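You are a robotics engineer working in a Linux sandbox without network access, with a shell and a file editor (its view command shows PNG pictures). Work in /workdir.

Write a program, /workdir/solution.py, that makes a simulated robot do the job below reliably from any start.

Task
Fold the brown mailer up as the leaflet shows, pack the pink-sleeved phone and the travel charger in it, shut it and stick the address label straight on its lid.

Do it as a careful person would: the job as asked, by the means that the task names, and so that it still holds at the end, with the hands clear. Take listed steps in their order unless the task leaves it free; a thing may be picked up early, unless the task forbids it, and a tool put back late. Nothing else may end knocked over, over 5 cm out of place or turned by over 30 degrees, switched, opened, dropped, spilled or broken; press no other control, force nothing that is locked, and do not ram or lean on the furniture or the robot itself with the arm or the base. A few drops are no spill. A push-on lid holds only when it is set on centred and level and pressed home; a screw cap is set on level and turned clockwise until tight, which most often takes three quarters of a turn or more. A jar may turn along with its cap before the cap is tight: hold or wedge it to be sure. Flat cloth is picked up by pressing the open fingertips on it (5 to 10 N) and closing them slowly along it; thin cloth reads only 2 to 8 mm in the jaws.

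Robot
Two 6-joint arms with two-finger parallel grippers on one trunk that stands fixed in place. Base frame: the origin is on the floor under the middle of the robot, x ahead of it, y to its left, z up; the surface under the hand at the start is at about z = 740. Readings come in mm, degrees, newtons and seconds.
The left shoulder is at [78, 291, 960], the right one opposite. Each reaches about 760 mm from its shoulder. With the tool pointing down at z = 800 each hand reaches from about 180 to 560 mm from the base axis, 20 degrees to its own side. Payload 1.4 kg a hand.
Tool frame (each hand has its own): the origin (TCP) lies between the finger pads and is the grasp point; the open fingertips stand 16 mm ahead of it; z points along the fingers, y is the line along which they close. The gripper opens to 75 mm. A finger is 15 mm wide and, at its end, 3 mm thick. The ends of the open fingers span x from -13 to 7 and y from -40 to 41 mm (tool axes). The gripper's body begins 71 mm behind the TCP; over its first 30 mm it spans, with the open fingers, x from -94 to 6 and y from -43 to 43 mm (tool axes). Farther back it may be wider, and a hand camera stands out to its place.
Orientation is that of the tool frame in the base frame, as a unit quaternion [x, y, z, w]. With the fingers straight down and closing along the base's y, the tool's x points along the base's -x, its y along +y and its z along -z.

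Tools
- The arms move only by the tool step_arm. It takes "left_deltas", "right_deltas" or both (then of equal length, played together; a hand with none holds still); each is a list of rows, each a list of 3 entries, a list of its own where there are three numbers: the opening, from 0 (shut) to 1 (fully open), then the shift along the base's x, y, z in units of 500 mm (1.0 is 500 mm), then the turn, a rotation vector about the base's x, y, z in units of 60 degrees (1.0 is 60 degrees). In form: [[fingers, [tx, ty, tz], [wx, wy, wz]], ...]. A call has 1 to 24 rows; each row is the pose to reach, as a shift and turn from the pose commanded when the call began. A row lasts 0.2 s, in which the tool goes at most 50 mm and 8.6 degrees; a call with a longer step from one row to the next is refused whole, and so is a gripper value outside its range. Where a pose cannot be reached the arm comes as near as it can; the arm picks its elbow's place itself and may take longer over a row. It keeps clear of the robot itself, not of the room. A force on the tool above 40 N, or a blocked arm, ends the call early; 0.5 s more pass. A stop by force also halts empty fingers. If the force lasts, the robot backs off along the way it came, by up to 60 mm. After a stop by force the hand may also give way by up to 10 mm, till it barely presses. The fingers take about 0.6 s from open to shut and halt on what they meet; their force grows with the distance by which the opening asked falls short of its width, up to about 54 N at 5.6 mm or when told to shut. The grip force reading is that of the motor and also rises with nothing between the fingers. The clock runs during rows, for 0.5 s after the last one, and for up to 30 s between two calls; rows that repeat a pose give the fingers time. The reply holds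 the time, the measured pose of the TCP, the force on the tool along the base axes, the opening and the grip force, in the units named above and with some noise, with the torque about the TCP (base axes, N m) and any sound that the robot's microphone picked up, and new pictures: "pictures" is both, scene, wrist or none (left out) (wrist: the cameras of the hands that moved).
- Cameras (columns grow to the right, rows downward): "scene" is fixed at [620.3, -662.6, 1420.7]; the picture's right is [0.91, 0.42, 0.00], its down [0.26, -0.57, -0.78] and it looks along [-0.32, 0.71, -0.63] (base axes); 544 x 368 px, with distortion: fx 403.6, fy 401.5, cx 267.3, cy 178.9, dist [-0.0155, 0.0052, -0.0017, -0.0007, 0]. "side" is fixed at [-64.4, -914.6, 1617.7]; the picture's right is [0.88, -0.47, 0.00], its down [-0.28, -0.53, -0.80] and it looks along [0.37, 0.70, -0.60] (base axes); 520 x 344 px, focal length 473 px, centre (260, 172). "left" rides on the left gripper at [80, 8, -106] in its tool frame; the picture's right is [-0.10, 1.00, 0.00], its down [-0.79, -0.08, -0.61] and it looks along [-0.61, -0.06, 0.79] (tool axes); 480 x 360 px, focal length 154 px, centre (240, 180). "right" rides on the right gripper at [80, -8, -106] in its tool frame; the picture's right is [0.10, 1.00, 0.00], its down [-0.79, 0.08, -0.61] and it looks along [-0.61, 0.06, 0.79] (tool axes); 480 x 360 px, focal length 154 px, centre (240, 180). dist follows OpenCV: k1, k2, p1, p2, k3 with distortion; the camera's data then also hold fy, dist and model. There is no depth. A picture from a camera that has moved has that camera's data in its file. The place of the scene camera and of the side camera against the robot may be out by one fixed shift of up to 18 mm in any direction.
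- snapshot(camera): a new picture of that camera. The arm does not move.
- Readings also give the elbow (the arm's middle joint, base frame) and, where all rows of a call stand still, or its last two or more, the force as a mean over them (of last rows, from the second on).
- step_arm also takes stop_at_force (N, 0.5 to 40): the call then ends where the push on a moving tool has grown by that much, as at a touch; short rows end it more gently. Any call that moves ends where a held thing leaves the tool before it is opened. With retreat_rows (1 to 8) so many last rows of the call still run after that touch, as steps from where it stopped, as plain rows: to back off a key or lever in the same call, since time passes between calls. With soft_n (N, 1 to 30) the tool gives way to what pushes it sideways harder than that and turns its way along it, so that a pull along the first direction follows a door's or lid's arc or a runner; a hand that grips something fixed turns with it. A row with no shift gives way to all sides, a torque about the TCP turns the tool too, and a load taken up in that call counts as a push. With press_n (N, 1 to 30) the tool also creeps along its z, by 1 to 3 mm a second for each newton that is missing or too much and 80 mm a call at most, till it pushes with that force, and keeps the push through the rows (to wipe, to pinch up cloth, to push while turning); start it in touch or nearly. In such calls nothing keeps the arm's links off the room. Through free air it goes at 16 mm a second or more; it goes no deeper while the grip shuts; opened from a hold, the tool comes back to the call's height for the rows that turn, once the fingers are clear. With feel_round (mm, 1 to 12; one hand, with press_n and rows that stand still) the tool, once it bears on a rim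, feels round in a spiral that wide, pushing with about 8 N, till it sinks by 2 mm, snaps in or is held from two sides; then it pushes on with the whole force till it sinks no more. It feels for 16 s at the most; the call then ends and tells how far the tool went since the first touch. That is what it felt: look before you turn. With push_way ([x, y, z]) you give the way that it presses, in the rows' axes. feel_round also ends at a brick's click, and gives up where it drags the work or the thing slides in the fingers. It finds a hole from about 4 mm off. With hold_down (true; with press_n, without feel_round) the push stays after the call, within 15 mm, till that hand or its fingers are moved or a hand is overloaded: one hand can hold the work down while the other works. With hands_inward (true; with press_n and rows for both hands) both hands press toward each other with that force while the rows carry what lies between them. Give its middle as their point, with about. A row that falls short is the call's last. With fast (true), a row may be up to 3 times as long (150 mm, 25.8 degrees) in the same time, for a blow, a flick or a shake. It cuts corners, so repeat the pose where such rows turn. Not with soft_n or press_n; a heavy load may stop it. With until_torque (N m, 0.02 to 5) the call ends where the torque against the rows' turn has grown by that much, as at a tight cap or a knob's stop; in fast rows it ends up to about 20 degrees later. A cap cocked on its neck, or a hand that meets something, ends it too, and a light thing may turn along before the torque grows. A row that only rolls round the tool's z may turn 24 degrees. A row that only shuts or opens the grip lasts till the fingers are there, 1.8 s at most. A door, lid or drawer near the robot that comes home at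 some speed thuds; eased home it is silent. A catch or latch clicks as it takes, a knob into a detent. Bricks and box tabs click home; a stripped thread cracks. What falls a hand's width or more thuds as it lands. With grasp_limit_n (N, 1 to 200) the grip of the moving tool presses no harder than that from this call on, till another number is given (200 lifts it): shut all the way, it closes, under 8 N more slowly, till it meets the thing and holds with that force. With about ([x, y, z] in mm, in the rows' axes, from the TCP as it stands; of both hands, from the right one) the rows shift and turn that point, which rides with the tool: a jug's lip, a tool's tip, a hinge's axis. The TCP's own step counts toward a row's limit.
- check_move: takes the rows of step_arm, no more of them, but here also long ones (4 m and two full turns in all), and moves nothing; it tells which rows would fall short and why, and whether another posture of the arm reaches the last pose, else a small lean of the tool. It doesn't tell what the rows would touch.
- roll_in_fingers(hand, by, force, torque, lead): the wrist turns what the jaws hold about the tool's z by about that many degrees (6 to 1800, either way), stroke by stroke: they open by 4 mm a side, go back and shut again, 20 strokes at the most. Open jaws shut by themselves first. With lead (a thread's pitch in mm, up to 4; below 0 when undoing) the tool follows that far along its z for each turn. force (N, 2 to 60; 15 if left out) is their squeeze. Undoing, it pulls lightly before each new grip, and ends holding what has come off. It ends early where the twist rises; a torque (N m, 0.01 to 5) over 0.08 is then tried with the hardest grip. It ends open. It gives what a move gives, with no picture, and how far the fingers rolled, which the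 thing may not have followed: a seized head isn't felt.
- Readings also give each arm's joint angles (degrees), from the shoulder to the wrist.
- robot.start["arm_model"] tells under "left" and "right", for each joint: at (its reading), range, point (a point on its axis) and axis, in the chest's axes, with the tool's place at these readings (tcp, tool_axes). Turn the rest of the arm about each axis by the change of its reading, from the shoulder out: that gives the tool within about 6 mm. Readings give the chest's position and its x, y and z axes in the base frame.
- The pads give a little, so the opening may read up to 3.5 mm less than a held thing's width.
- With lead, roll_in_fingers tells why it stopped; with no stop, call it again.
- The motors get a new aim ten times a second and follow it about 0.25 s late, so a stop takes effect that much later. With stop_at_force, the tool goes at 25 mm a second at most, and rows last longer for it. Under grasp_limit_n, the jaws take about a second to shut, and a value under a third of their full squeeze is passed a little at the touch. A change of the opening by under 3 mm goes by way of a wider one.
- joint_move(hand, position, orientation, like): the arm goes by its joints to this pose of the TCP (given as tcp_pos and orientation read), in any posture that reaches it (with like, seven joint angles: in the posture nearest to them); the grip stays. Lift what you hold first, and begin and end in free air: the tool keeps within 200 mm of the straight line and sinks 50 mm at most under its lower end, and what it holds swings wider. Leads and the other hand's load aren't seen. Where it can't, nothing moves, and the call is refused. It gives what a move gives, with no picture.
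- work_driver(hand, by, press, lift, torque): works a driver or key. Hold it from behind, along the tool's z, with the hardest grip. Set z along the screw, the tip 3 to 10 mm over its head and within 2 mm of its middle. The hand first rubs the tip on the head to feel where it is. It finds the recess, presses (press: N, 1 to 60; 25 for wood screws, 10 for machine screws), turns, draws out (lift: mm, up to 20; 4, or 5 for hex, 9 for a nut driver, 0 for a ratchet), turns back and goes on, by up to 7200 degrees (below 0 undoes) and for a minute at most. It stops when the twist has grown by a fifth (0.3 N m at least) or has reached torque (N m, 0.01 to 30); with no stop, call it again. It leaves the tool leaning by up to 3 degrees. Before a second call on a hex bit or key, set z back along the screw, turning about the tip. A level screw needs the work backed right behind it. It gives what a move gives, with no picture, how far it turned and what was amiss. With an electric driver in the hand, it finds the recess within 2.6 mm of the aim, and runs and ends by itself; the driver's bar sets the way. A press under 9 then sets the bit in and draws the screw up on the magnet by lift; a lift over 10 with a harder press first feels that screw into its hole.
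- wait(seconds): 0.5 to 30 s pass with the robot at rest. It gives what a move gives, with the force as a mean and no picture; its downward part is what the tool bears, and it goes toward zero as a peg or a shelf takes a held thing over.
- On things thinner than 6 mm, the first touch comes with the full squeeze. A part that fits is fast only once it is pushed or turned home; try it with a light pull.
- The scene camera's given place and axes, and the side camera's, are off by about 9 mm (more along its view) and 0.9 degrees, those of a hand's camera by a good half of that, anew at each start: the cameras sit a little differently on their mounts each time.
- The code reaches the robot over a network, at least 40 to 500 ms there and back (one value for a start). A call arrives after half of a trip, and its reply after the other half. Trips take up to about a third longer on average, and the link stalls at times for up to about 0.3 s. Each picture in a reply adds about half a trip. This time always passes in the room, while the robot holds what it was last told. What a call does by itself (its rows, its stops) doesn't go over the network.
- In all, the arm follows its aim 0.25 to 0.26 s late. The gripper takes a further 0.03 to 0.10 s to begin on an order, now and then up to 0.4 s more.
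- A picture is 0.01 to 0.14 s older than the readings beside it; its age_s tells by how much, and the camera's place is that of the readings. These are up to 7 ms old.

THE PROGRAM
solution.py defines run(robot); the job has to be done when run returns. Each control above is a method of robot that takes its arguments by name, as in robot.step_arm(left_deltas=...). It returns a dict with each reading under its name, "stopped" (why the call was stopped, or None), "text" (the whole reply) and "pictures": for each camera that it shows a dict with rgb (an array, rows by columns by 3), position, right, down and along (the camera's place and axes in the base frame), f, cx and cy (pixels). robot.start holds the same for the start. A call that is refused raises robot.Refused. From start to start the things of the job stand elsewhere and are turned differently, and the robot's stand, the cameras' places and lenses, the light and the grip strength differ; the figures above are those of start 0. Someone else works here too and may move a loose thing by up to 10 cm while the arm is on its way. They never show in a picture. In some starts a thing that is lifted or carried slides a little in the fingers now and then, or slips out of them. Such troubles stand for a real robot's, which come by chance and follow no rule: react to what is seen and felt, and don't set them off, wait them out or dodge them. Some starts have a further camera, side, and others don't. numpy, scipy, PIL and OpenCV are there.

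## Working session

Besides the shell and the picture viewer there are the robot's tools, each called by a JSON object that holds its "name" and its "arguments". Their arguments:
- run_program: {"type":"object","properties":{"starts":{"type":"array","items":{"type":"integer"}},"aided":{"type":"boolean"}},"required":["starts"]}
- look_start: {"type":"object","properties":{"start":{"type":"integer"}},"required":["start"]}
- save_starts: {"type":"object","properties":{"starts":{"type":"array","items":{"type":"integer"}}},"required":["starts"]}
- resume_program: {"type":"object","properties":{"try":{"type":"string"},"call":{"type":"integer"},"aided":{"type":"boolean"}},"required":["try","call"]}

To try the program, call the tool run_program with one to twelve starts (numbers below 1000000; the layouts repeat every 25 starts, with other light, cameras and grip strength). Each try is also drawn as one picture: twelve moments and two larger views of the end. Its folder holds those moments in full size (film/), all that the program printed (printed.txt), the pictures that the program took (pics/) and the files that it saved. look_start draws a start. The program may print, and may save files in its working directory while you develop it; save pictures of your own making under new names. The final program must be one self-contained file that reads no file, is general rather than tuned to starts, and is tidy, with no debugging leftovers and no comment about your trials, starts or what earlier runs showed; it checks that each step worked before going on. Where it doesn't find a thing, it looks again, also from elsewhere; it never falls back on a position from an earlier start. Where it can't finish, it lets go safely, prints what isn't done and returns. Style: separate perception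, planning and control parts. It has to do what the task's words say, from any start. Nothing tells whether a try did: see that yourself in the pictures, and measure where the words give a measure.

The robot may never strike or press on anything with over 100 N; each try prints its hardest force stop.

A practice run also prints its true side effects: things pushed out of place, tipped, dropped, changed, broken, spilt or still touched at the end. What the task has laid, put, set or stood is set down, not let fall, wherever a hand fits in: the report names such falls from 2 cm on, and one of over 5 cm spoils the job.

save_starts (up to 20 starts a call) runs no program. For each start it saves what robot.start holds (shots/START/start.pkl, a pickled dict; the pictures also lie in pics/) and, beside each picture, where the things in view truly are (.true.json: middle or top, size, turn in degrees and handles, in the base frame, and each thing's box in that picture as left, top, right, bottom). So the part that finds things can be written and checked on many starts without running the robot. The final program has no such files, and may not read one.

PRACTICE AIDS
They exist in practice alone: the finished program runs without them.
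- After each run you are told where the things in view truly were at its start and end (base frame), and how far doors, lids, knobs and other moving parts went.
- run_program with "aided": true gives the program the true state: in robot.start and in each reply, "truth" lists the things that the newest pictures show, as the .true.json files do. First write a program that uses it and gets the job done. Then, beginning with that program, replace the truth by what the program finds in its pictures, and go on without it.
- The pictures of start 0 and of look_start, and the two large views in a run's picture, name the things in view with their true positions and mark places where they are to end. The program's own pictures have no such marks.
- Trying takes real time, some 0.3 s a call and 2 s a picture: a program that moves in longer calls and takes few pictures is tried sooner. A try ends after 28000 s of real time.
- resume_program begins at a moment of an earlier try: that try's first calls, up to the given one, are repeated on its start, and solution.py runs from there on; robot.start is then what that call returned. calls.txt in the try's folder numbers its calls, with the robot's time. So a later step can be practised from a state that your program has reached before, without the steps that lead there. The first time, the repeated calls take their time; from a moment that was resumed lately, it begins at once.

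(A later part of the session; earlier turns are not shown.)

```bash
cd /workdir && cut -c1-230 runs/072_start7/log.txt
```

```text
== find the things t=0
   found mailer scene [ 469.3   60.8 -180.2] 224
   found label [ 245.9 -285.5  -59.9] 78 1.76
   misses [0.8 3.5 2.  1.3 0.7 0.6 0.7 0.4] [ 1.   0.1 -0.1 -1.8  0.8 -0.8 -8.9  5.9  2.2 -0.1 -0.7  0.2  4.9  1.2  5.1  0.7  0.2  0.2]
   misses [0.3 0.8 0.4 0.5 0.5 0.2 0.5] [-0.3 -0.   1.   1.9  1.1 -1.2  3.6  5.3  1.1 -0.1 -0.6  0.1  5.2  0.  -7.7  0.5  0.   0.2]
   check [(array([2.5, 1. , 0.3]), 251), (array([0.2, 0.5, 0.1]), 237)]
   found label [ 249.5 -290.   -60.4] 78 1.76
   found phone [ 335.   201.8 -136.5] 80 1.46
   found charger [ 353.2  313.5 -184.2] 79 1.85
CP 0 51
== fold up the front wall t=164
   again phone [-2.9 -1.2 -0.5] 67 1.0 0.84
grip l[143.1 -145.4 3.8] e[2.7 -0.5 -2.2] F[0.3 -0. 1.5] g56 | 478,49,741 179 t0 
low l[ 88.9 -405.5 19.9] e[-0.6 -1. 3.9] F[-0. 0.1 -1.8] g56 | 
set l[ 91.2 -404.2 8.7] e[1.7 0.3 2.7] F[-0. 0.1 -3. ] g56 | 
   again phone [-3.5 -1.6 -0.8] 76 0.99 0.95
   again charger [-0.4 -0.9 -0.9] 80 1.0 1.0
grip l[122.5 -256.9 5.6] e[2.4 0.1 -2.4] F[-0. -0.1 1.7] g37 | 
low l[128.2 -489.3 16.6] e[-1.6 -0.9 -1.4] F[0.4 0.1 0.7] g37 | 
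set l[129.6 -487.4 12.3] e[-0.2 0.9 4.3] F[-0.1 -0.2 -3.9] g37 | 
   again charger [ 1.7  0.1 -0.9] 80 1.0 1.0
   slide (array([  -0., -109.,   -0.,   -1.]), array([152.,  63.,   1.,   1.])) 8 12 [[ 396.5  143.6 -116.4]]
down l[ 4.4 -121.5 -1.1] e[4.4 -0.5 -1.1] F[-0.3 -0. -1.8] g0 r[161.9 74.2 0.7] e[1.4 2.7 0.7] F[-0.2 -0.4 -3.3] g0 | 
caged l[ 6.5 -107.4 -0.3] e[6.5 1.6 -0.3] F[0.4 0.9 -1.7] g0 r[160.8 71.1 1.2] e[8.8 8.1 1.2] F[-2. -2.3 -4.3] g0 | 477,48,742 180 t0 
slid l[ -4.5 -107.2 0.2] e[-4.5 1.8 0.2] F[3.2 0.8 -1.5] g0 r[155.2 57.7 0.7] e[3.2 -5.3 0.7] F[-1.5 0.8 -2.9] g0 | 409,143,742 -119 t0 
FIT#97 [ 401.3 147.3 -117.1] in456 sh1.00 fo0.70 d[-6.7 4.3 0.9]
   slide (array([-152.,  -63.,   -1.,   -1.]), array([152.,  63.,   1.,   1.])) 5 5 [[400.  112.6 -80. ]]
down l[-158.1 -72.3 -0.7] e[2.4 -0.8 -0.7] F[-0.1 -0.4 -1.1] g0 r[161.6 70.3 1. ] e[1.1 -1.2 1. ] F[-0.1 -0. -1.9] g0 | 408,143,742 -118 t0 
caged l[-145.7 -61.5 -0.6] e[6.3 1.5 -0.6] F[0.4 0.1 -1.3] g0 r[151.1 64.8 1.2] e[-0.9 1.8 1.2] F[-1.8 -0.7 -2.9] g0 | 407,139,742 -117 t0 
slid l[-158.6 -63.2 0.5] e[-6.6 -0.2 0.5] F[3.5 -0.7 -2.8] g0 r[152.1 37.9 1.1] e[ 0.1 -25.1 1.1] F[-1.4 3.5 -3.6] g0 | 396,108,742 -86 t0 
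more l[-148.6 -64.7 0.7] e[3.4 -1.7 0.7] F[1.4 -0.3 -2.6] g0 r[143.1 84.4 1.7] e[-8.9 21.4 1.7] F[-0.2 0.8 0.1] g0 | 419,112,742 -77 t0 
more l[-148. -64.5 0.8] e[4. -1.5 0.8] F[1.3 -0.3 -2.5] g0 r[147.3 82.1 1.2] e[-4.7 19.1 1.2] F[0.4 -1.5 -0.3] g0 | 417,110,742 -78 t0 
FIT#112 [407.6 113.6 -79. ] in438 sh0.99 fo0.67 d[-5.4 4.6 1. ]
edge r[124.7 -83.2 4.9] e[0.2 -2.4 2.3] F[-7.5 0.7 -4.1] g45 | 413,109,741 -80 t0 
lifted r[116.7 -83.4 32.2] e[0.8 -2.6 -1. ] F[-6.7 0.5 -2.3] g45 | rfe=32
in r[110.2 -84.4 38.4] e[-2.3 2.1 2.2] F[-0.6 -0.1 0.9] g23 | rfe=50
pinch r[120. -84.6 31.5] e[0.7 1.9 0.9] F[-0.7 0. -0.8] g2 | 
crank r[119.1 -57.7 43.4] e[-0.1 1.6 0.2] F[-0.1 0.2 0.1] g2 | fw=42
round 28/31 ff 4.3 lag 5 r[ 46.1 -109.9 19.1] e[2.3 -4. -1.2] F[-2.4 5.3 0.6] g0 | rfe=10 fw=33
round 43/46 ff 4.6 lag 3 r[46. -99.7 31.4] e[2.8 -2.6 -1.2] F[-1.5 5.1 1.1] g0 | fw=49
round 59/52 ff 5.0 lag -7 r[45.8 -86.4 40.1] e[2.7 6.2 3.3] F[-1. 4.1 2.4] g0 | fw=64
round 49/40 ff 5.0 lag -10 r[38.3 -89.3 27.1] e[-1. 8.3 5.1] F[-0.4 1.7 2.7] g0 | fw=57
round 65/67 ff 4.0 lag 1 r[39.3 -78.3 36.3] e[0.7 -0. -2.4] F[0.5 2.9 3.2] g0 | 413,109,741 -79 t0 fw=70
round 77/83 ff 4.2 lag 4 r[40.8 -71.4 42.9] e[0.9 -3.9 -3.4] F[0.4 4.3 1.2] g0 | 414,109,741 -79 t0 fw=79
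round 95/95 ff 4.8 lag -1 r[42.5 -57.2 48.5] e[1.5 0.5 -1.9] F[0.4 4.1 0.7] g0 | fw=94
round 107/113 ff 4.8 lag 3 r[41.9 -46.5 47.8] e[-0.5 -5.5 -4.1] F[0.3 4.9 -1.4] g0 | 414,109,742 -79 t0 fw=106
round 116/119 ff 5.6 lag 2 r[41.6 -39.8 46.7] e[-0.3 -4.1 -3.7] F[0.3 5.1 -2.1] g0 | 414,109,743 -79 t1 rwt=2 row=-3 fw=114
round 128/128 ff 6.0 lag -2 r[42.2 -29.9 41.6] e[1. -2.2 -5.8] F[0.8 3.9 -1.6] g0 | 414,109,741 -79 t0 rfe=1 row=-0 fw=126
round 138/140 ff 6.0 lag -0 r[41.8 -22.7 36.8] e[1.4 -5.4 -4.8] F[0.1 3.9 -4. ] g0 | rfe=-1 fw=135
round 143/150 ff 6.3 lag 3 r[41.6 -19.1 33.4] e[ 1.6 -10.1 -1.8] F[-1.9 6.7 -9. ] g0 | rfe=-12 fw=141 lfe=-12
round 147/155 ff 7.4 lag 4 r[41.1 -16.1 30.9] e[ 1. -10.9 -0.6] F[-2. 6.7 -10.7] g0 | rfe=-25 fw=146 lfe=-24
round 150/158 ff 8.8 lag 4 r[41. -14.2 29.3] e[ 0.8 -11.1 0.3] F[-2.2 7.2 -12.7] g0 | rfe=-35 fw=149 lfe=-34
round 155/158 ff 10.6 lag -0 r[40.3 -11.7 25.5] e[0.1 -8.5 -3.5] F[-1. 6.1 -11.5] g0 | rfe=-54 fw=154 lfe=-54
FIT#153 [410.1 114.3 -78.1] in471 sh0.94 fo0.64 d[-3.9 5.3 0.9] lfe=-25(-27) rfe=0(-27)
CP 1 153
== fold up the back wall t=476
pinch l[-43.2 -61.2 45.7] e[1.8 -1.6 -1.8] F[-0.3 0. 1.3] g2 | 414,108,741 -79 t0 rfe=-27 fw=89 lfe=-27
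FIT#160 [ 387.3 114.9 -100. ] in465 sh0.89 fo0.62 d[-4.7 4.9 1. ] lfe=-22(-27) rfe=0(-27)
edge r[125.5 78.9 4.6] e[1. -1.4 2. ] F[-7.5 0.3 -3.4] g45 | 392,110,741 -101 t0 fw=87
lifted r[117.9 79. 31.9] e[2.1 -1.2 -1.3] F[-6.7 0.1 -2.2] g45 | rbe=32
in r[112.7 77. 37.8] e[0.2 0.5 1.6] F[-1.7 0.1 0. ] g24 | rbe=47
pinch r[119.3 79. 32.5] e[0.1 2.5 1.9] F[-0.1 -0.2 0.3] g2 | rbe=50
crank r[119.4 39.7 32.7] e[0.1 -1.6 -0.7] F[-2.1 1.9 -2. ] g2 | bw=59
round 34/32 ff 2.2 lag -4 r[126. 171.8 63.8] e[0.4 -4.5 2. ] F[-0.8 -0. 1.4] g0 | rlw=4 rbe=9 bw=31
round 53/52 ff 2.1 lag -1 r[125.8 142.7 96.1] e[0.7 -3.5 -2.2] F[-0.7 -0.8 1.3] g0 | rlw=10 lid=4 bw=46
round 72/71 ff 2.0 lag -2 r[125.5 104.6 117.5] e[1.1 -2.8 -3.6] F[-0.2 -1.6 0.7] g0 | rlw=14 lid=7 bw=62
round 81/80 ff 2.0 lag -2 r[125.8 84.6 123.1] e[1.6 -2.3 -4. ] F[-0.2 -1.8 0.4] g0 | bw=71
round 51/52 ff 1.8 lag 3 r[125.6 150.3 98.6] e[0.5 4.1 0.3] F[-0.4 -0.9 0.6] g0 | 392,110,744 -101 t2 rlw=4 lid=2 bw=45
round 69/69 ff 1.8 lag -0 r[125.4 112.9 122.2] e[0.8 1.1 2.9] F[-0.6 -1.8 -0. ] g0 | rlw=10 lid=4 bw=60
round 87/87 ff 1.8 lag 1 r[126.1 71. 128.3] e[2.1 0.5 -1.3] F[-1. -2. -0.7] g0 | 392,110,743 -101 t1 rlw=14 lid=6
round 106/105 ff 1.8 lag -3 r[125.6 26.4 124.1] e[2.1 -2.3 -2.5] F[-0.4 -1.7 -0.5] g0 | 392,110,742 -101 t0 rlw=11
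round 119/118 ff 1.8 lag -2 r[124.8 -0.1 115.3] e[1.4 -1.2 -2.1] F[-0.1 -1.6 -0.8] g0 | row=-2
round 130/130 ff 1.8 lag -1 r[124.5 -23.1 103.9] e[1.5 -1. 0.2] F[-1.3 -1. -1.4] g0 | 392,110,742 -101 t1 rbe=6
round 72/78 ff 4.5 lag 6 r[83.5 77.9 48.9] e[5.5 6.3 2.6] F[-3.4 -2. -1.7] g0 | 392,110,745 -101 t2 rlw=-0 rbe=13 lid=-1 row=-0 bw=66 low=2
round 83/90 ff 5.2 lag 7 r[83.7 68.8 51.8] e[5.7 6.8 3.3] F[-3. -4. -2.1] g0 | rlw=-9 lid=-3 bw=78
round 92/101 ff 6.1 lag 7 r[83.9 60.1 49.4] e[5.9 7.2 0.7] F[-3.1 -5.4 -2.3] g0 | 391,110,743 -101 t1 rlw=-19 bw=88
round 134/110 ff 7.3 lag -20 r[78.3 26.8 40.5] e[ 0.3 -18.7 -7. ] F[1.6 -3.4 -0.4] g0 | 391,110,742 -101 t0 rlw=-5 rbe=0 bw=132 low=-0
round 140/146 ff 5.8 lag 6 r[78. 22.8 37.6] e[-0. 2.1 5.2] F[-1.6 -3.5 -6.6] g0 | 391,110,741 -101 t0 rbe=-3 bw=138 lbe=-4
round 141/152 ff 6.7 lag 9 r[77.1 23.4 35.7] e[-0.9 5.9 7.3] F[-1.2 -4.1 -8.1] g0 | rbe=-6 lbe=-6
round 142/153 ff 8.6 lag 9 r[76.9 22.7 34.6] e[-1.1 5.5 6.8] F[-1. -4.7 -9.6] g0 | rbe=-10 bw=141 lbe=-9
round 145/154 ff 10.9 lag 8 r[76.6 21.2 33.2] e[-1.4 4.5 6.2] F[-0.4 -5.7 -11.9] g0 | rbe=-16 bw=144 lbe=-15
round 147/156 ff 13.4 lag 8 r[76.4 20.1 32. ] e[-1.6 4.3 6.4] F[-0.3 -6.4 -14.4] g0 | rbe=-22 bw=146 lbe=-21
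round 149/156 ff 16.0 lag 6 r[77.4 18.4 31.2] e[-0.6 2.6 5.5] F[-0.6 -7.2 -16.5] g0 | rbe=-24 lbe=-24
FIT#211 [ 385.9 115.9 -100.1] in446 sh0.85 fo0.64 d[-5.1 5.9 0.9] lfe=-22(-27) rfe=0(-27) rlw=0(-5)
CP 2 211
== fold in the ears t=654
pinch l[-43.5 -60.3 45.1] e[1.5 -1.6 -2.4] F[-0.3 -0.3 2. ] g2 | 390,110,741 -101 t0 lid=-0 bw=84 fw=89 lbe=-10
FIT#219 [400.8 60.1 -88.7] in503 sh0.93 fo0.68 d[-2.2 5.1 0.3] rfe=0(-27) rlw=0(-5)
clamped r[73.1 -55.3 46.9] e[1.1 2. -1.7] F[-0.1 -0.2 -7.6] g2 | 406,55,741 -89 t0 rbe=-3
behind l[-115.4 -89.8 28.9] e[-1.3 -3.1 -1.6] F[-0.3 -0.1 1.8] g0 | 
ear45 l[-119.7 -58.4 29.8] e[ 2. -20.5 0.9] F[0.9 3.7 -2. ] g0 | 408,54,741 -90 t0 lfe=37
ear110 l[-83.5 -20.5 27.3] e[1.8 -5.7 -1.3] F[0.7 0.1 1.2] g0 | 408,54,742 -90 t0 lfe=126
ear168 l[-52.2 -43.9 29.6] e[-4.8 -2.6 -1.2] F[1.8 -0.7 -1.7] g0 | 407,54,742 -90 t0 bw=83 lfe=172
FIT#232 [402.9 60.3 -88. ] in494 sh0.94 fo0.66 d[-2.1 4.3 1. ] rfe=0(-27) rlw=0(-5)
clamped l[-72.6 -56.4 45.8] e[-0.6 0.9 -2.8] F[-0.4 -0.3 -6.8] g2 | 408,55,742 -89 t0 lfe=87
behind r[133.4 -75.3 47.7] e[9.9 -2.8 18.1] F[-4.9 2.2 -14.6] g0 | 
ear45 r[108.5 -15.5 45.1] e[-13.2 22.3 16.2] F[-0.8 -0.2 -3.6] g0 | rfe=79
ear110 r[75.6 -4.8 37.1] e[-9.7 10. 8.5] F[-0.7 -0.8 -1.5] g0 | rfe=108
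ear168 r[37.7 -38.7 36.3] e[-9.7 2.6 5.4] F[1.3 -1.5 -0.5] g0 | 408,55,742 -90 t0 rfe=164
FIT#245 [404.9 59.3 -89.4] in490 sh0.91 fo0.70 d[-2.1 5.3 0.6] rfe=70(74) rlw=0(-5)
clamped l[-72.4 -57.3 46.4] e[-0.4 0. -2.2] F[-0.5 -0.1 -6.4] g3 | 409,54,742 -91 t0 bw=81
behind r[120.2 -34.2 26.4] e[0.9 -2.6 -2.1] F[0.4 -0.2 1.3] g0 | rfe=74
ear45 r[114.1 -29. 32.9] e[-7.6 8.9 4. ] F[-0.1 0.2 0.2] g0 | rfe=86
ear110 r[78.7 -17. 30.3] e[-6.6 -2.2 1.7] F[-0.3 0. 0.4] g0 | rfe=122
ear168 r[49.3 -45.6 28.9] e[2. -4.3 -2. ] F[-0.3 -1. -0.3] g0 | rfe=172
FIT#258 [406.2 58.4 -90.8] in500 sh0.94 fo0.72 d[-1.8 4.4 1.2] rfe=70(86) rlw=0(-5)
clamped l[-73.1 -57.8 46.1] e[-1.1 -0.5 -2.5] F[-0. 0. -7.6] g2 | 410,54,742 -92 t0 
behind r[119.5 -32.5 26.8] e[0.2 -0.9 -1.8] F[-0.1 0.2 0.8] g0 | rfe=86
ear45 r[112.5 -28. 33.6] e[-9.1 9.9 4.7] F[-0.1 0.2 0.1] g0 | rfe=92
ear110 r[77.8 -16.2 29.6] e[-7.6 -1.3 1. ] F[0. -0.1 0.5] g0 | rfe=122
ear168 r[49.7 -45.7 29. ] e[2.3 -4.4 -1.9] F[-0.2 -1.1 -0.2] g0 | rfe=172
FIT#271 [407.3 57.6 -91.9] in507 sh0.95 fo0.72 d[-1.7 4.6 1.1] fw=83(88) rfe=70(88) rlw=0(-5)
Traceback run:2182 experiment:2190 steps:2172 fold_ears:2042 achieve:1946 Trouble('it did not work in 3 tries')
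calls 271 real 863
```

View /workdir/runs/072_start7/film.png

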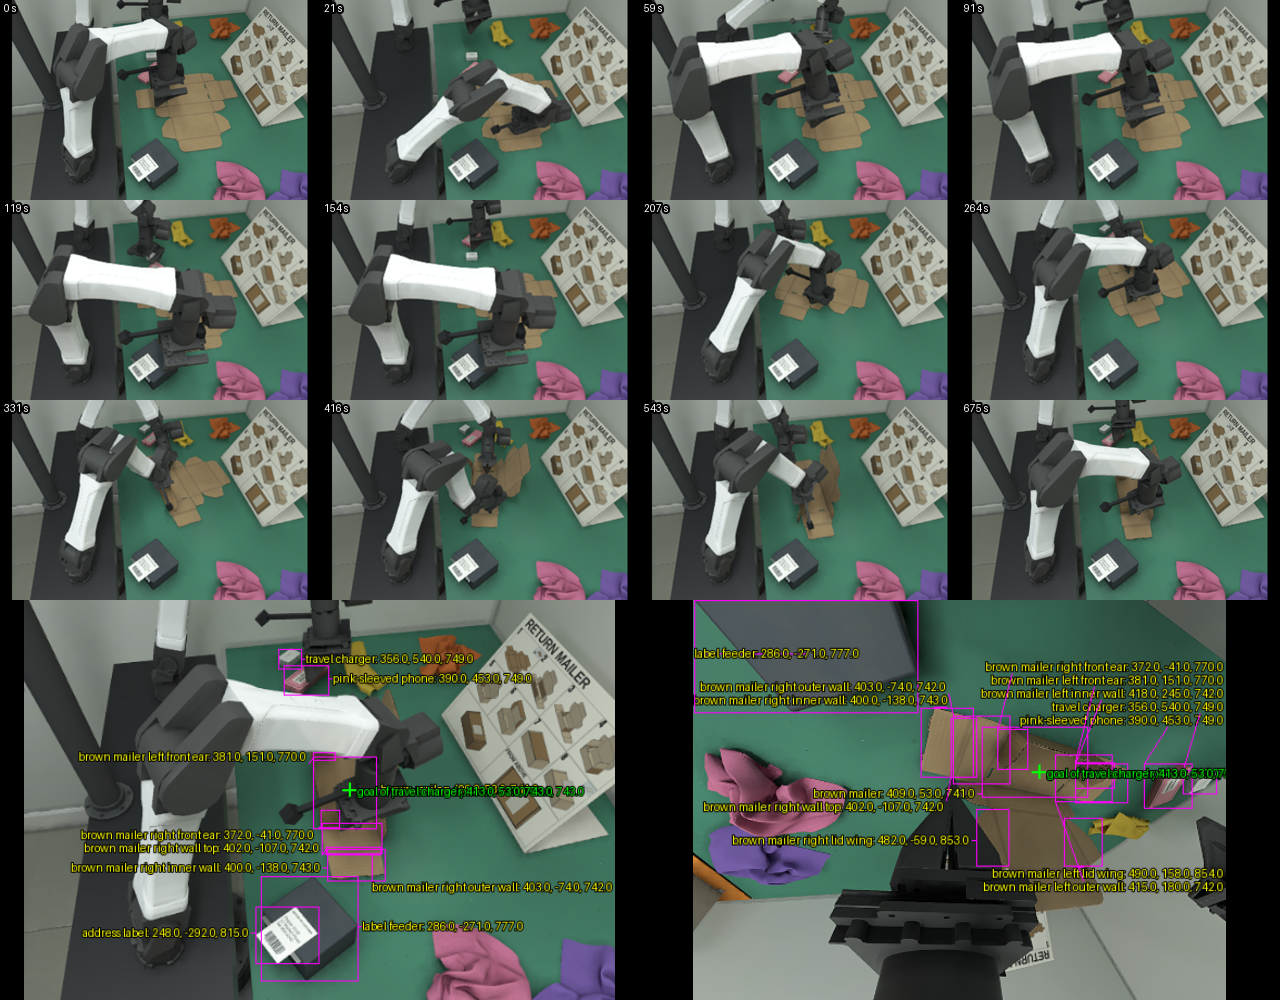

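```bash
cd /workdir && grep -v '^round' runs/072_start3/log.txt | cut -c1-200 | sed -n '10,200p'
```

```text
CP 0 41
== fold up the front wall t=122
   again charger [2.3 2.2 0. ] 79 0.99 0.99
grip l[-263.5 -59.4 7.8] e[-0.2 0.8 -0.2] F[-0. 0.1 -0.4] g37 | 405,33,741 -97 t0 
low l[-316. -10.3 16.4] e[1.1 -1.9 -1.6] F[-0.1 -0.1 0.7] g37 | 
set l[-316.1 -13.2 7.7] e[0.9 -4.8 -0.3] F[-0. 0.3 -2.3] g37 | 
   again charger [-5.  -3.2 -0.5] 76 0.95 0.95
   slide (array([-152.,  -63.,   -1.,   -1.]), array([152.,  63.,   1.,   1.])) 3 3 [[400.   32.6 -80. ]]
down l[-161.6 -75.5 -0.3] e[-1.1 -4. -0.3] F[0.1 0.4 -2.8] g0 r[161.9 68.8 0.7] e[1.4 -2.7 0.7] F[-0.2 0.1 -2.1] g0 | 
caged l[-155.7 -72.7 0.1] e[-3.7 -9.7 0.1] F[2.2 1.9 -4.1] g0 r[150.2 63.4 0.9] e[-1.8 0.4 0.9] F[-1.3 -0.5 -2.1] g0 | 
slid l[-157.7 -58.5 0.4] e[-5.7 4.5 0.4] F[3.4 -1.3 -2. ] g0 r[154. 33.8 1. ] e[ 2. -29.2 1. ] F[-1.9 3.5 -3.1] g0 | 401,28,742 -86 t0 
more l[-139.7 -71.8 2. ] e[12.3 -8.8 2. ] F[0.7 0.2 -0.7] g0 r[141.4 96.4 7.8] e[-10.6 33.4 7.8] F[-0.6 0.5 -1. ] g0 | 420,28,741 -75 t0 
more l[-142.5 -69.1 1.9] e[9.5 -6.1 1.9] F[-1.1 1.5 -1.3] g0 r[144.8 84.2 4. ] e[-7.2 21.2 4. ] F[0.3 -1.4 -1.3] g0 | 420,27,742 -75 t0 
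FIT#70 [407.5 29. -76.4] in430 sh0.98 fo0.65 d[-8.5 3. 0.6]
edge r[125.3 -83.5 4. ] e[0.8 -2.8 1.4] F[-7.4 0.5 -3.4] g44 | 416,26,741 -77 t0 
lifted r[117.1 -83.5 32. ] e[1.2 -2.8 -1.2] F[-6.6 0.3 -1.9] g44 | rfe=32
in r[112.2 -88.8 35.5] e[-0.4 -2.3 -0.6] F[-1. 0.3 0.9] g25 | rfe=46
pinch r[118.9 -88. 30.8] e[-0.3 -1.5 0.2] F[-0.2 0.7 -0. ] g2 | rfe=50
crank r[116.7 -62.3 43.5] e[-2.5 -3. 0.3] F[1.1 0.2 1. ] g2 | fw=42
FIT#112 [411.5 28.8 -74.3] in431 sh0.95 fo0.63 d[-8.5 2.8 0.7] lfe=-24(-25) rfe=0(-25)
CP 1 112
== fold up the back wall t=337
pinch r[44. -60.7 46. ] e[-1. -0.4 -1.5] F[0.2 -0. 0.6] g3 | 418,25,741 -74 t0 lfe=-25 fw=89 rfe=-25
FIT#119 [389. 32.5 -99.5] in478 sh0.94 fo0.66 d[-8. 2.5 0.5] rfe=0(-25)
edge r[125.7 77.3 4.1] e[1.1 -2.9 1.5] F[-7.2 0.3 -3.4] g45 | 397,30,741 -100 t0 fw=84
lifted r[120.4 78.2 27.5] e[4.6 -2.1 -5.7] F[-6.4 -0.2 -1.5] g45 | 397,30,741 -99 t0 rbe=27
in r[112.8 76.4 36.7] e[0.3 -0.1 0.6] F[-1.6 -0.1 -0.3] g24 | rbe=46
pinch r[119.7 77.3 31.1] e[0.5 0.8 0.5] F[-0.4 0.4 0. ] g2 | rbe=50
crank r[119.9 39. 33.3] e[0.6 -2.3 -0.1] F[-3. 2.6 -3.7] g2 | bw=60
FIT#180 [387.3 34.8 -99.7] in484 sh0.88 fo0.69 d[-8.7 4.8 0.3] rfe=0(-25) rlw=0(-4)
CP 2 180
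== fold in the ears t=518
pinch r[46.1 -60.3 46.8] e[1.1 0.7 -0.6] F[-0.3 -0. -0.1] g2 | 393,30,741 -100 t0 fw=90 bw=85 rbe=-3 lid=-0
FIT#187 [397.9 31.8 -90. ] in493 sh0.92 fo0.66 d[-8.1 2.8 -0. ] rfe=0(-25) rlw=0(-4)
clamped r[72.4 -58.1 46.2] e[0.4 -0.8 -2.4] F[0.4 -0. -7. ] g2 | 405,30,741 -90 t0 bw=82
behind l[-114.1 -88.7 27.8] e[-0.5 -1.5 -2.8] F[-0.9 -0.7 3.4] g0 | 
ear45 l[-119.4 -61.1 30.4] e[ 2.2 -23.3 1.4] F[0.9 4.2 -2.4] g0 | 407,29,741 -91 t0 lfe=32 lbe=-11
ear110 l[-92.8 -27.3 24.8] e[-7.5 -12.4 -3.8] F[3.1 1.2 -1.9] g0 | 408,27,742 -92 t0 lfe=120
ear168 l[-50.6 -43.6 30.2] e[-3.2 -2.3 -0.6] F[1.1 -1.1 -1.6] g0 | 407,28,742 -91 t0 lfe=172
FIT#200 [397.3 32.7 -89.2] in496 sh0.92 fo0.67 d[-7.7 2.7 -0.2] rfe=0(-25) rlw=0(-4)
clamped l[-70.9 -56.8 45.2] e[1.1 0.5 -3.4] F[-1.7 -0.7 -4.7] g2 | 407,28,742 -90 t0 lfe=87
behind r[134.4 -77.1 47.9] e[10.9 -4.6 18.2] F[-5.7 2.4 -15.6] g0 | 
ear45 r[120.6 -32.4 32.9] e[-1.1 5.5 4. ] F[-1.3 0.6 -1.5] g0 | 407,28,741 -90 t0 rfe=72
ear110 r[81.1 -18.8 29.1] e[-4.2 -4. 0.5] F[-0.6 0.1 0.1] g0 | 407,28,742 -90 t0 rfe=125
ear168 r[49.5 -45.6 28.6] e[2.2 -4.3 -2.2] F[-0.7 -0.8 -0.4] g0 | 406,28,742 -90 t0 rfe=172
FIT#213 [396.8 30. -90.6] in501 sh0.95 fo0.71 d[-8.2 3. 0.4] rfe=90(85) rlw=0(-4)
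clamped l[-68.9 59.8 206.6] e[-0.9 -0.3 -1.5] F[0.3 0.1 -8.5] g2 | 405,27,742 -91 t0 bw=88 rfe=85
behind r[130.5 85.7 39.8] e[-0.2 1.1 -0.1] F[0.7 -1.2 0.9] g0 | 
ear45 r[121.2 44.2 39.4] e[-0.4 -0.6 3.4] F[-2.4 1. -2.2] g0 | fw=84 rbe=44
ear110 r[90.2 32.5 37.3] e[-0. 4. 5.] F[-2. 1.1 -1.6] g0 | rbe=114
ear168 r[65.3 44.5 27. ] e[7.3 1. 0.9] F[-1.6 2.1 -1.5] g0 | 406,27,742 -91 t0 bw=86 rbe=172 lid=4
FIT#226 [397.9 30. -90.4] in544 sh0.93 fo0.75 d[-8.1 3. 0.6] bw=87(86) rfe=90(85) rlw=0(-4)
clamped r[66.9 60.2 207.4] e[-1.1 0.1 -0.8] F[0.5 -0. -7.3] g2 | 407,27,742 -90 t0 bw=88 rbe=90 lid=1
behind l[-126.7 93.2 40.5] e[0.1 2.6 -0.1] F[-0.6 -1.1 0.6] g0 | 
ear45 l[-123.9 49.1 40.6] e[-2.2 4.3 4.6] F[2.4 0.2 -1.6] g0 | lbe=36
ear110 l[-91.9 33.5 35.9] e[-1.6 5. 3.7] F[1.6 -0.5 0.3] g0 | lbe=107
ear168 l[-65. 43.6 25.2] e[-6.9 0.1 -0.8] F[2. 3. -1.6] g0 | 407,27,742 -91 t0 lbe=172 bw=86 lid=4
FIT#239 [399.3 29.6 -90.5] in557 sh0.92 fo0.75 d[-7.7 2.6 0.5] rfe=89(85) rlw=0(-4)
CP 3 239
== fold the side walls t=716
edge l[-196.3 -4.4 3.8] e[1. -0.8 1.3] F[4.3 1. -3.8] g45 | 407,27,741 -91 t0 lbe=90
lifted l[-153.9 -6.9 87.1] e[7.9 -2.7 -2.8] F[1.8 -0.2 -0. ] g44 | lwt=11 low=39 liw=10
up l[-143.5 -5.1 88.5] e[3.4 0.3 2.2] F[0.7 0.2 -0.2] g75 | lwt=7 low=78 liw=6
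over l[-107.4 -15.3 84.3] e[-3.1 1. -1.8] F[2. -0.2 -0.9] g75 | lfe=90 lwt=20 low=90 liw=13
level l[-81.5 -16.1 38.2] e[-1.4 1. -2.2] F[-0.7 -1.1 0.7] g75 | lwt=87 liw=11
astride l[-78.5 -20.2 30.7] e[0.8 4.8 1.8] F[0.7 -0.2 -1.7] g41 | lwt=97 liw=36
near l[-86.9 -20. 22.6] e[2.2 5.2 4.8] F[1. 0.3 -2.5] g26 | lwt=98 liw=58 fw=86
  #258 step_arm stopped in row 2 (left hand): the held thing left the tool; the commanded pose is now the measured one
eased l[-97.4 -38.5 2.6] e[-2.6 -15.5 -20.4] F[-2.5 -2.1 -3.8] g11 | 407,28,741 -90 t0 lwt=74 liw=106
  #269 step_arm heard: click, click
p5 l[-97.2 -13.1 60.8] e[-1. -5.1 -0.3] F[-0. 0.6 -5.9] g0 | lwt=81 liw=99 lid=0
p18 l[-96.1 -11.7 59.2] e[0.1 -3.7 -1.9] F[-0.2 0.2 -18.1] g0 | 407,28,742 -90 t0 lwt=86 liw=95
FIT#274 [402.9 29.2 -90.1] in465 sh0.81 fo0.70 d[-4.1 1.2 -0.1] lwt=90(85) liw=90(94) rlw=0(-4)
edge r[102.9 3.6 54.3] e[-94.4 7.2 51.8] F[4.5 4.2 8.1] g43 | 415,34,741 -85 t0 rlw=93
lifted r[63.5 3.5 135.7] e[-98.3 7.7 45.8] F[0.5 5.3 -1.4] g44 | bw=84 rlw=53 lid=-1
edge r[102.9 -2.1 52.3] e[-94.4 1.6 49.8] F[5.1 4.2 9.9] g44 | rfe=89 rlw=93
lifted r[66.3 -3.6 128.1] e[-95.6 0.6 38.2] F[1.4 4.6 1.3] g43 | rlw=54
edge r[102.8 -1.1 52.4] e[-94.5 2.5 49.9] F[5. 4.3 9.6] g43 | rlw=93
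lifted r[64.4 -1.8 131.7] e[-97.4 2.4 41.9] F[0.7 5.4 -0.4] g44 | rlw=54
trying again: the side flap slips off the finger
  #307 step_arm left hand out of reach, approached as far as the arm can: row 5 (row 5: the arm would meet the other arm; short by 18.0 mm and 3.0 degrees)
  #309 step_arm left hand out of reach, approached as far as the arm can: row 2 (row 2: the arm would meet the other arm; short by 4.0 mm and 0.0 degrees)
  #310 step_arm right hand out of reach, approached as far as the arm can: row 1 (row 1: the arm would meet the other arm; short by 13.0 mm and 2.0 degrees)
  #311 step_arm right hand out of reach, approached as far as the arm can: row 1 (row 1: the arm would meet the other arm; short by 14.0 mm and 1.0 degrees)
  #312 step_arm right hand out of reach, approached as far as the arm can: row 1 (row 1: the arm would meet the other arm; short by 20.0 mm and 1.0 degrees)
Traceback run:2182 experiment:2190 steps:2172 fold_sides:2053 achieve:1942 back_off:1286 anchor:884 call:2114 call:67 _answer:53 Refused('it found no way there; nothing moved')
calls 313 real 950
```

```bash
cd /workdir && cat src/20_see.py
```

```text
# ============================================================================ perception

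MAT_TINT = np.array([-0.52, -0.16])     # log(R/G), log(B/G) once grey is neutral
CARD_TINT = np.array([0.17, -0.26])
PINK_TINT = np.array([0.36, 0.05])
SEEN_FINGERTIPS = np.array([[6.9, -39.2, 16.0], [6.9, 39.2, 16.0]])    # open gripper, tool frame
CELL = 4.0                              # the table is mapped on a grid of this pitch
GRID = np.stack(np.meshgrid(np.arange(100, 900, CELL), np.arange(-760, 760, CELL), indexing="ij"), -1)


def ramp(values, zero, one):
    return np.clip((values - zero) / (one - zero), 0, 1).astype(np.float32)


class View:
    """One picture with its camera's pose, and how much each pixel looks like each material."""

    def __init__(self, name, picture):
        self.name = name
        self.rgb = np.ascontiguousarray(picture["rgb"])
        self.height, self.width = self.rgb.shape[:2]
        self.focal = np.array([picture["f"], picture.get("fy", picture["f"])], float)
        self.centre = np.array([picture["cx"], picture["cy"]], float) - 0.5
        self.dist = np.array(picture.get("dist", np.zeros(5)), float)
        self.pose = shift(*picture["position"])
        axes = np.column_stack([picture["right"], picture["down"], picture["along"]])
        self.pose[:3, :3] = Rotation.from_matrix(axes).as_matrix()
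        self.pivot = self.pose[:3, 3].copy()
        self.slack = np.array([12.0] * 3 + [0.9] * 3)
        self._classify()

    def _classify(self):
        smooth = cv2.GaussianBlur(self.rgb.astype(np.float32), (0, 0), 0.7) + 2
        tint = np.log(smooth[..., [0, 2]] / smooth[..., 1:2])
        green = (tint[..., 0] < -0.4) & (np.abs(tint[..., 1] + 0.15) < 0.2) & (smooth[..., 1] > 45)
        seen = green.sum() > 1500
        self.tint = tint - (np.median(tint[green], axis=0) - MAT_TINT if seen else (-0.05, 0.0))
        self.light = smooth[..., 1] / (np.percentile(smooth[..., 1][green], 70) if seen else 125.0)
        self.red = self.rgb[..., 0].astype(np.float32)
        self.card = ramp(np.linalg.norm(self.tint - CARD_TINT, axis=-1), 0.24, 0.12)
        self.pink = ramp(np.linalg.norm((self.tint - PINK_TINT) * (0.8, 1.2), axis=-1), 0.22, 0.11)
        self.mat = ramp(self.tint[..., 0], -0.17, -0.33) * ramp(self.tint[..., 1], 0.1, 0.0)
        grey = ramp(np.linalg.norm(self.tint, axis=-1), 0.2, 0.1)
        self.white = grey * ramp(self.light, 0.6, 0.9)
        self.dark = ramp(self.light, 0.95, 0.75) * ramp(self.tint[..., 1], -0.06, 0.02) * ramp(self.tint[..., 0], 0.2, 0.1)
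        self.backdrop = np.maximum(self.mat, self.white)

    def pixels(self, local):
        xy = local[..., :2] / np.maximum(local[..., 2:], 1e-3)
        if self.dist.any():
            k1, k2, p1, p2, k3 = self.dist
            x, y = np.moveaxis(np.clip(xy, -1.5, 1.5), -1, 0)
            r2 = x * x + y * y
            gain = 1 + r2 * (k1 + r2 * (k2 + r2 * k3))
            xy = np.stack([x * gain + 2 * p1 * x * y + p2 * (r2 + 2 * x * x),
                           y * gain + p1 * (r2 + 2 * y * y) + 2 * p2 * x * y], -1)
        return xy * self.focal + self.centre

    def project(self, points, pose=None):
        return self.pixels(apply(inv(self.pose if pose is None else pose), points))

    def sees(self, points, margin=2):
        local = apply(inv(self.pose), points)
        px = self.pixels(local)
        return (local[..., 2] > 10) & (px >= margin).all(-1) & (px < np.array([self.width, self.height]) - margin - 1).all(-1)

    def sample(self, image, pixels):
        pixels = np.clip(pixels, -1e4, 1e4).astype(np.float32)
        grid = pixels if pixels.ndim == 3 else pixels[None]
        values = cv2.remap(image.astype(np.float32), grid[..., 0], grid[..., 1], cv2.INTER_LINEAR)
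        return values if pixels.ndim == 3 else values[0]

    def from_above(self, image, height=0.0):
        """The image laid on the table's grid, as if all that it shows were at this height."""
        points = np.dstack([GRID, np.full(GRID.shape[:2], TABLE_Z + height)])
        return self.sample(image, self.project(points)) * self.sees(points)

    def fill(self, mask, polygon, value=1):
        """Paint a polygon given in space, cut off at the camera."""
        local = apply(inv(self.pose), polygon)
        kept = []
        for a, b in zip(local, np.roll(local, -1, axis=0)):
            if a[2] > 8:
                kept.append(a)
            if (a[2] > 8) != (b[2] > 8):
                kept.append(a + (b - a) * (8 - a[2]) / (b[2] - a[2]))
        if len(kept) > 2:
            cv2.fillPoly(mask, [np.round(self.pixels(np.array(kept)) * 16).astype(np.int32)], value, shift=4)

    def cover(self, mailer):
        """Mask of the pixels where the model puts card."""
        mask = np.zeros((self.height, self.width), np.uint8)
        for name, frame in mailer.frames().items():
            self.fill(mask, apply(frame, PANELS[name].outline))
            for hole in PANELS[name].holes:
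                self.fill(mask, apply(frame, hole), 0)
        return mask


class Contour:
    """Points of a model's silhouette in one view, matched to the picture's edges."""

    def __init__(self, view, model, reach):
        self.view, self.parts, pixels, normals = view, [], [], []
        frames = model.frames()
        for name, local, outward, along in self.rim(model):
            points = apply(frames[name], local)
            px = view.project(points)
            normal = unit(view.project(points + along) - px)[:, ::-1] * (1, -1)
            normal *= np.sign(np.sum(normal * (view.project(points + outward) - px), -1, keepdims=True))
            keep = view.sees(points) & self.exposed(px, normal)
            self.parts.append((name, local[keep]))
            pixels.append(px[keep])
            normals.append(normal[keep])
        self.normals = np.vstack(normals)
        self.edges, self.found = self._search(np.vstack(pixels), reach)

    def exposed(self, pixels, normals):
        return True

    def _search(self, pixels, reach):
        view, count = self.view, len(pixels)
        if count == 0:
            return pixels, np.zeros(0, bool)
        steps = np.arange(-reach - 4, reach + 5)
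        line = pixels[:, None] + steps[None, :, None] * self.normals[:, None]
        inside, outside = view.sample(self.inside, line), view.sample(self.outside, line)
        score = (inside[:, 1:-7] + inside[:, 2:-6]) / 2 * np.maximum(outside[:, 6:-2], outside[:, 8:])
        steps = steps[4:-4]
        best = np.argmax(score * (1 - 0.4 * np.abs(steps) / reach), axis=1)
        found = score[np.arange(count), best] > 0.55
        fine = steps[best][:, None] + np.arange(-3, 3.01, 0.25)
        red = view.sample(view.red, pixels[:, None] + fine[..., None] * self.normals[:, None])
        drop = np.abs(red[:, 4:] - red[:, :-4])
        weight = np.maximum(drop - 0.7 * drop.max(1, keepdims=True), 0) + 1e-6
        offset = np.sum(weight * fine[:, 2:-2], 1) / weight.sum(1)
        return pixels + offset[:, None] * self.normals, found

    def points(self, frames):
        return np.vstack([apply(frames[name], local) for name, local in self.parts])

    def gaps(self, frames, pose):
        """Distance in pixels from each matched model point to its edge."""
        return np.sum((self.view.project(self.points(frames), pose) - self.edges) * self.normals, -1)[self.found]


class MailerContour(Contour):
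    def rim(self, mailer):
        view = self.view
        self.inside, self.outside, self.cover = view.card, view.backdrop, view.cover(mailer)
        for name, frame in mailer.frames().items():
            panel = PANELS[name]
            outward = panel.normals @ frame[:3, :3].T
            to_camera = unit(view.pose[:3, 3] - apply(frame, panel.points))
            lit_rim = (np.sum(to_camera * outward, -1) > 0) & (outward[:, 2] > 0.5)
            face = np.sign(to_camera @ frame[:3, 2]) * np.where(lit_rim, -1, 1)
            yield name, panel.points + np.outer(face, (0, 0, CARD / 2)), outward, np.cross(frame[:3, 2], outward)

    def exposed(self, pixels, normals):
        return self.view.sample(self.cover, pixels + 2.2 * normals) < 0.3


class ThingContour(Contour):
    """The rim of a thing's top face, which is brighter than its sides."""

    def rim(self, thing):
        view, pose = self.view, thing.pose
        length, width, height = thing.kind.size
        corners = rectangle(length, width) + (0, 0, height)
        within = apply(pose, np.linspace(corners, np.roll(corners, -1, axis=0), 10).reshape(-1, 3) * (0.7, 0.7, 1))
        level = np.percentile(view.sample(view.red, view.project(within)), 65)
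        bright = ramp(cv2.GaussianBlur(view.red, (0, 0), 0.8), 0.66 * level, 0.8 * level + 1)
        self.inside, self.outside = bright * getattr(view, thing.kind.colour), np.maximum(1 - bright, view.card)
        for a, b in zip(corners, np.roll(corners, -1, axis=0)):
            along = pose[:3, :3] @ unit(b - a)
            yield "body", np.linspace(a + 7 * unit(b - a), b - 7 * unit(b - a), 20), np.cross(along, (0, 0, 1)), along


class Fit:
    """Adjusts a model's place, its folds and the cameras' poses till the model lies on the pictures.

    place_slack, fold_slack and each view's slack are the expected errors of the starting values.
    """

    def __init__(self, views, model, place_slack=(5, 5, 2), fold_slack=None, reaches=(20, 12, 7, 4, 3)):
        self.views, self.start = views, model
        self.names = list(fold_slack or {})
        self.poses = [view.pose for view in views]
        self.slack = np.concatenate([place_slack, [fold_slack[n] for n in self.names]] + [v.slack for v in views])
        self.slack = np.maximum(self.slack, 1e-3)
        state = np.zeros(len(self.slack))
        contour = MailerContour if isinstance(model, Mailer) else ThingContour
        for reach in reaches:
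            self._adopt(state)
            self.contours = [contour(view, self.model, reach) for view in views]
            state = self._improve(state, max(0.6, reach / 5))
        self._adopt(state)
        gaps = self._gaps(state)
        self.inliers = int(np.sum(np.abs(gaps) < 1.5))
        self.share = self.inliers / max(len(gaps), 1)
        self.found = self.inliers / max(sum(len(c.found) for c in self.contours), 1)
        self.fold_doubt = dict(zip(self.names, self.doubt[3:]))

    def _unpack(self, state):
        model = self.start.copy()
        model.place += state[:3]
        for name, change in zip(self.names, state[3:]):
            model.folds[name] += change
        errors = state[3 + len(self.names):].reshape(-1, 6)
        return model, [nudge(e, v.pivot) @ pose for e, v, pose in zip(errors, self.views, self.poses)]

    def _adopt(self, state):
        self.model, poses = self._unpack(state)
        for view, pose in zip(self.views, poses):
            view.pose = pose

    def _gaps(self, state):
        model, poses = self._unpack(state)
        frames = model.frames()
        return np.concatenate([c.gaps(frames, pose) for c, pose in zip(self.contours, poses)])

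    def _improve(self, state, scale):
        gaps = self._gaps(state)
        slope = np.column_stack([(self._gaps(state + step) - gaps) / 0.05 for step in 0.05 * np.eye(len(state))])
        change = np.zeros(len(state))
        for width in scale * np.array([4, 3, 2, 1.5, 1, 1]):
            weight = 1 / (1 + ((gaps + slope @ change) / width) ** 2) ** 2 / (2.5 * scale) ** 2
            hessian = slope.T @ (slope * weight[:, None]) + np.diag(self.slack ** -2)
            change = -np.linalg.solve(hessian, slope.T @ (weight * gaps) + state / self.slack ** 2)
        self.covariance = np.linalg.inv(hessian)
        self.doubt = np.sqrt(np.diag(self.covariance))
        return state + change


def hidden(eye, points, frames):
    """Which of the points lie behind a panel."""
    behind = np.zeros(len(points), bool)
    for name, frame in frames.items():
        a, b = apply(inv(frame), eye), apply(inv(frame), points)
        crossing = (a[2] * b[:, 2] < 0) & (np.abs(b[:, 2]) > CARD / 2)
        behind[crossing] |= PANELS[name].covers(a + (b[crossing] - a) * (a[2] / (a[2] - b[crossing, 2:])))
    return behind


def likeness(view, mailer):
    """How well the picture shows the mailer so folded: its edges where they belong, and card nowhere else."""
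    frames, eye = mailer.frames(), view.pose[:3, 3]
    points, along = [], []
    for name, frame in frames.items():
        free = PANELS[name].points[:, 1] > 0.1
        points.append(apply(frame, PANELS[name].points[free]))
        along.append(np.cross(frame[:3, 2], PANELS[name].normals[free] @ frame[:3, :3].T))
    points, along = np.vstack(points), np.vstack(along)
    keep = view.sees(points, 4) & ~hidden(eye, points, frames)
    if not keep.any():
        return 0.0
    px = view.project(points[keep])
    tangent = view.project(points[keep] + along[keep]) - px
    scale = np.linalg.norm(points[keep] - eye, axis=1) / view.focal[0]
    line = px[:, None] + np.arange(-2, 2.1, 1)[:, None] * (unit(tangent)[:, None, ::-1] * (1, -1))
    shade = np.log(view.sample(view.red, line) + 8)
    edges = ramp(np.abs(shade[:, 2:] - shade[:, :-2]).max(1), 0.04, 0.2) - 0.45
    edges *= view.sample(view.card, line).max(1) * np.minimum(np.linalg.norm(tangent, axis=1) * scale, 1)
    area = np.sum(view.cover(mailer) * (view.card - view.backdrop))
    return float(edges.sum() + area * np.median(scale) ** 2 / 120)


def read_fold(views, mailer, choices):
    """The mailer with that one of these sets of folds which fits the pictures best."""
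    return max((mailer.copy(folds) for folds in choices), key=lambda trial: sum(likeness(view, trial) for view in views))


def read_mailer(views, mailer, choices):
    """Fit of the mailer near where it is thought to be, with the best of each list of folds."""
    for _ in range(3):
        slack = {name: 5 for name, angle in mailer.folds.items() if angle and name[0] not in ("top", "inner")}
        fit = Fit(views, mailer, (12, 12, 5), slack)
        mailer = Mailer(fit.model.place, mailer.folds)
        read = fit.model
        for folds in choices:
            read = read_fold(views, read, [{}] + folds)
        changes = {name: angle for name, angle in read.folds.items() if abs(angle - fit.model.folds[name]) > 9}
        if not changes:
            break
        mailer = mailer.copy(changes)
    return fit


def cells(points):
    """Row and column of points on the table's grid."""
    return np.clip(np.round((np.asarray(points)[..., :2] - GRID[0, 0]) / CELL).astype(int), 0, np.array(GRID.shape[:2]) - 1)


def paint(polygons, mask=None, origin=GRID[0, 0]):
    mask = np.zeros(GRID.shape[:2], np.float32) if mask is None else mask
    for polygon in polygons:
        cv2.fillPoly(mask, [np.round((polygon[:, 1::-1] - origin[::-1]) / CELL * 16).astype(np.int32)], 1, shift=4)
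    return mask


def stencil(polygons, yaw, ring=0):
    """Weights that average over these polygons, turned by yaw, less the average over a ring of cells round them."""
    half = int(np.linalg.norm(np.vstack(polygons), axis=1).max() / CELL) + ring + 2
    mask = paint([apply(rz(yaw), p) for p in polygons], np.zeros((2 * half + 1,) * 2, np.float32), np.full(2, -half * CELL))
    if not ring:
        return mask / mask.sum()
    around = cv2.dilate(mask, cv2.getStructuringElement(cv2.MORPH_ELLIPSE, (2 * ring + 1,) * 2)) - mask
    return mask / mask.sum() - around / around.sum()


def match(layers, yaws, allowed=True):
    """The place (x, y, yaw) at which the layers' stencils cover most of their images, and that score.

    A layer is (image on the table's grid, polygons, width of the ring round them).
    """
    best = (None, -np.inf)
    for yaw in yaws:
        score = sum(cv2.filter2D(image, -1, stencil(polygons, yaw, ring), borderType=cv2.BORDER_CONSTANT)
                    for image, polygons, ring in layers) * allowed
        cell = np.unravel_index(score.argmax(), score.shape)
        if score[cell] > best[1]:
            best = (np.array([*GRID[cell], yaw]), float(score[cell]))
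    return best


def find_mailer(view, mailer, yaws=range(-180, 180, 6)):
    """Fit of the mailer, folded as given, wherever it lies in this view, or None."""
    eye = view.pose[:3, 3]
    shadows = [apply(inv(mailer.pose), eye + (outline - eye) * (TABLE_Z - eye[2]) / (outline[:, 2:] - eye[2]))
               for outline in mailer.outlines()]
    place, _ = match([(view.from_above(view.card - view.mat), shadows, 5)], yaws)
    fit = Fit([view], Mailer(place, mailer.folds), (25, 25, 8), reaches=(12, 7, 4, 3, 3))
    return fit if fit.inliers > 50 and fit.share > 0.7 else None


def align(view, blank, reaches=(24, 16, 10, 6, 4, 3, 3)):
    """Correct a view's pose by the flat blank in it; returns the covariance of that pose, or None."""
    start = view.pose
    if view.name in HANDS:
        view.slack = np.array([10.0] * 3 + [4.0] * 3)
    for tilt in ((0, 0, 0), (5, 0, 0), (-5, 0, 0), (0, 5, 0), (0, -5, 0)):
        view.pose = start @ turn(tilt)
        fit = Fit([view], blank, (0, 0, 0), reaches=reaches)
        if fit.inliers > 70 and fit.share > 0.93 and fit.found > 0.45:
            return fit.covariance[3:, 3:]
    view.pose = start
    return None


def find_thing(view, kind):
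    """Fit of the phone, the charger or the label on its feeder wherever it lies in this view, or None."""
    height = kind.foot + kind.size[2]
    body = [rectangle(*kind.size[:2])]
    if kind is LABEL:
        feeder = [rectangle(20, 100, side * 48, FEEDER_BEHIND) for side in (-1, 1)] + [rectangle(110, 50, 0, 72)]
        layers = [(view.from_above(view.white, height), body, 3), (view.from_above(view.dark, height), feeder, 0)]
    else:
        layers = [(view.from_above(getattr(view, kind.colour) - view.mat, height), body, 4)]
    place, score = match(layers, range(-180, 180 if kind is LABEL else 0, 10), GRID[..., 0] < 720)
    fit = Fit([view], Thing(kind, place), (12, 12, 8), reaches=(8, 5, 3, 3))
    fit.score = score #dev
    return fit if score > (0.8 if kind is PHONE else 1.2) and fit.inliers > 50 else None


def find_fingertips(views):
    """Pixels of both open fingertips: the dark spikes that stay put while the scene behind changes."""
    top, left, zoom = 120, 170, 6
    grey = np.median([view.rgb[top:top + 80, left:left + 140].mean(-1) for view in views], axis=0)
    large = cv2.resize(grey.astype(np.float32), None, fx=zoom, fy=zoom, interpolation=cv2.INTER_CUBIC)
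    dark = large < (np.percentile(grey[55:], 8) + np.median(grey[:25])) / 2
    labels = cv2.connectedComponents(dark.astype(np.uint8))[1]
    tips = []
    for half in np.split(labels[-1], 2):
        rows, columns = np.nonzero(labels == np.bincount(half[half > 0], minlength=1).argmax())
        end = rows < rows.min() + 1.5 * zoom
        tips.append(((columns[end].mean() + 0.5) / zoom - 0.5 + left, rows.min() / zoom - 0.5 + top))
    return np.array(tips)


class Table:
    """Where the table is clear: its near edge, and each cell's distance from all that must stay put."""

    def __init__(self, views, blank, goods):
        mat = np.max([view.from_above(view.mat) * (np.linalg.norm(GRID - view.pose[:2, 3], axis=-1) < 1.8 * (view.pose[2, 3] - TABLE_Z))
                      for view in views], axis=0) > 0.6
        ahead = mat[:, np.abs(GRID[0, :, 1]) < 280]
        self.edge = float(np.percentile(GRID[ahead.argmax(0), 0, 0], 35))
        loose = cv2.dilate(paint(blank.outlines() + [thing.outline() for thing in goods]), np.ones((9, 9))) > 0
        clear = (mat | loose | (GRID[..., 0] < self.edge + 16)) & (GRID[..., 0] > STAND_FRONT)
        clear = cv2.medianBlur(clear.astype(np.uint8), 5)
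        self.room = cv2.distanceTransform(clear, cv2.DIST_L2, 5) * CELL

    def room_at(self, points):
        return self.room[tuple(np.moveaxis(cells(points), -1, 0))]
```

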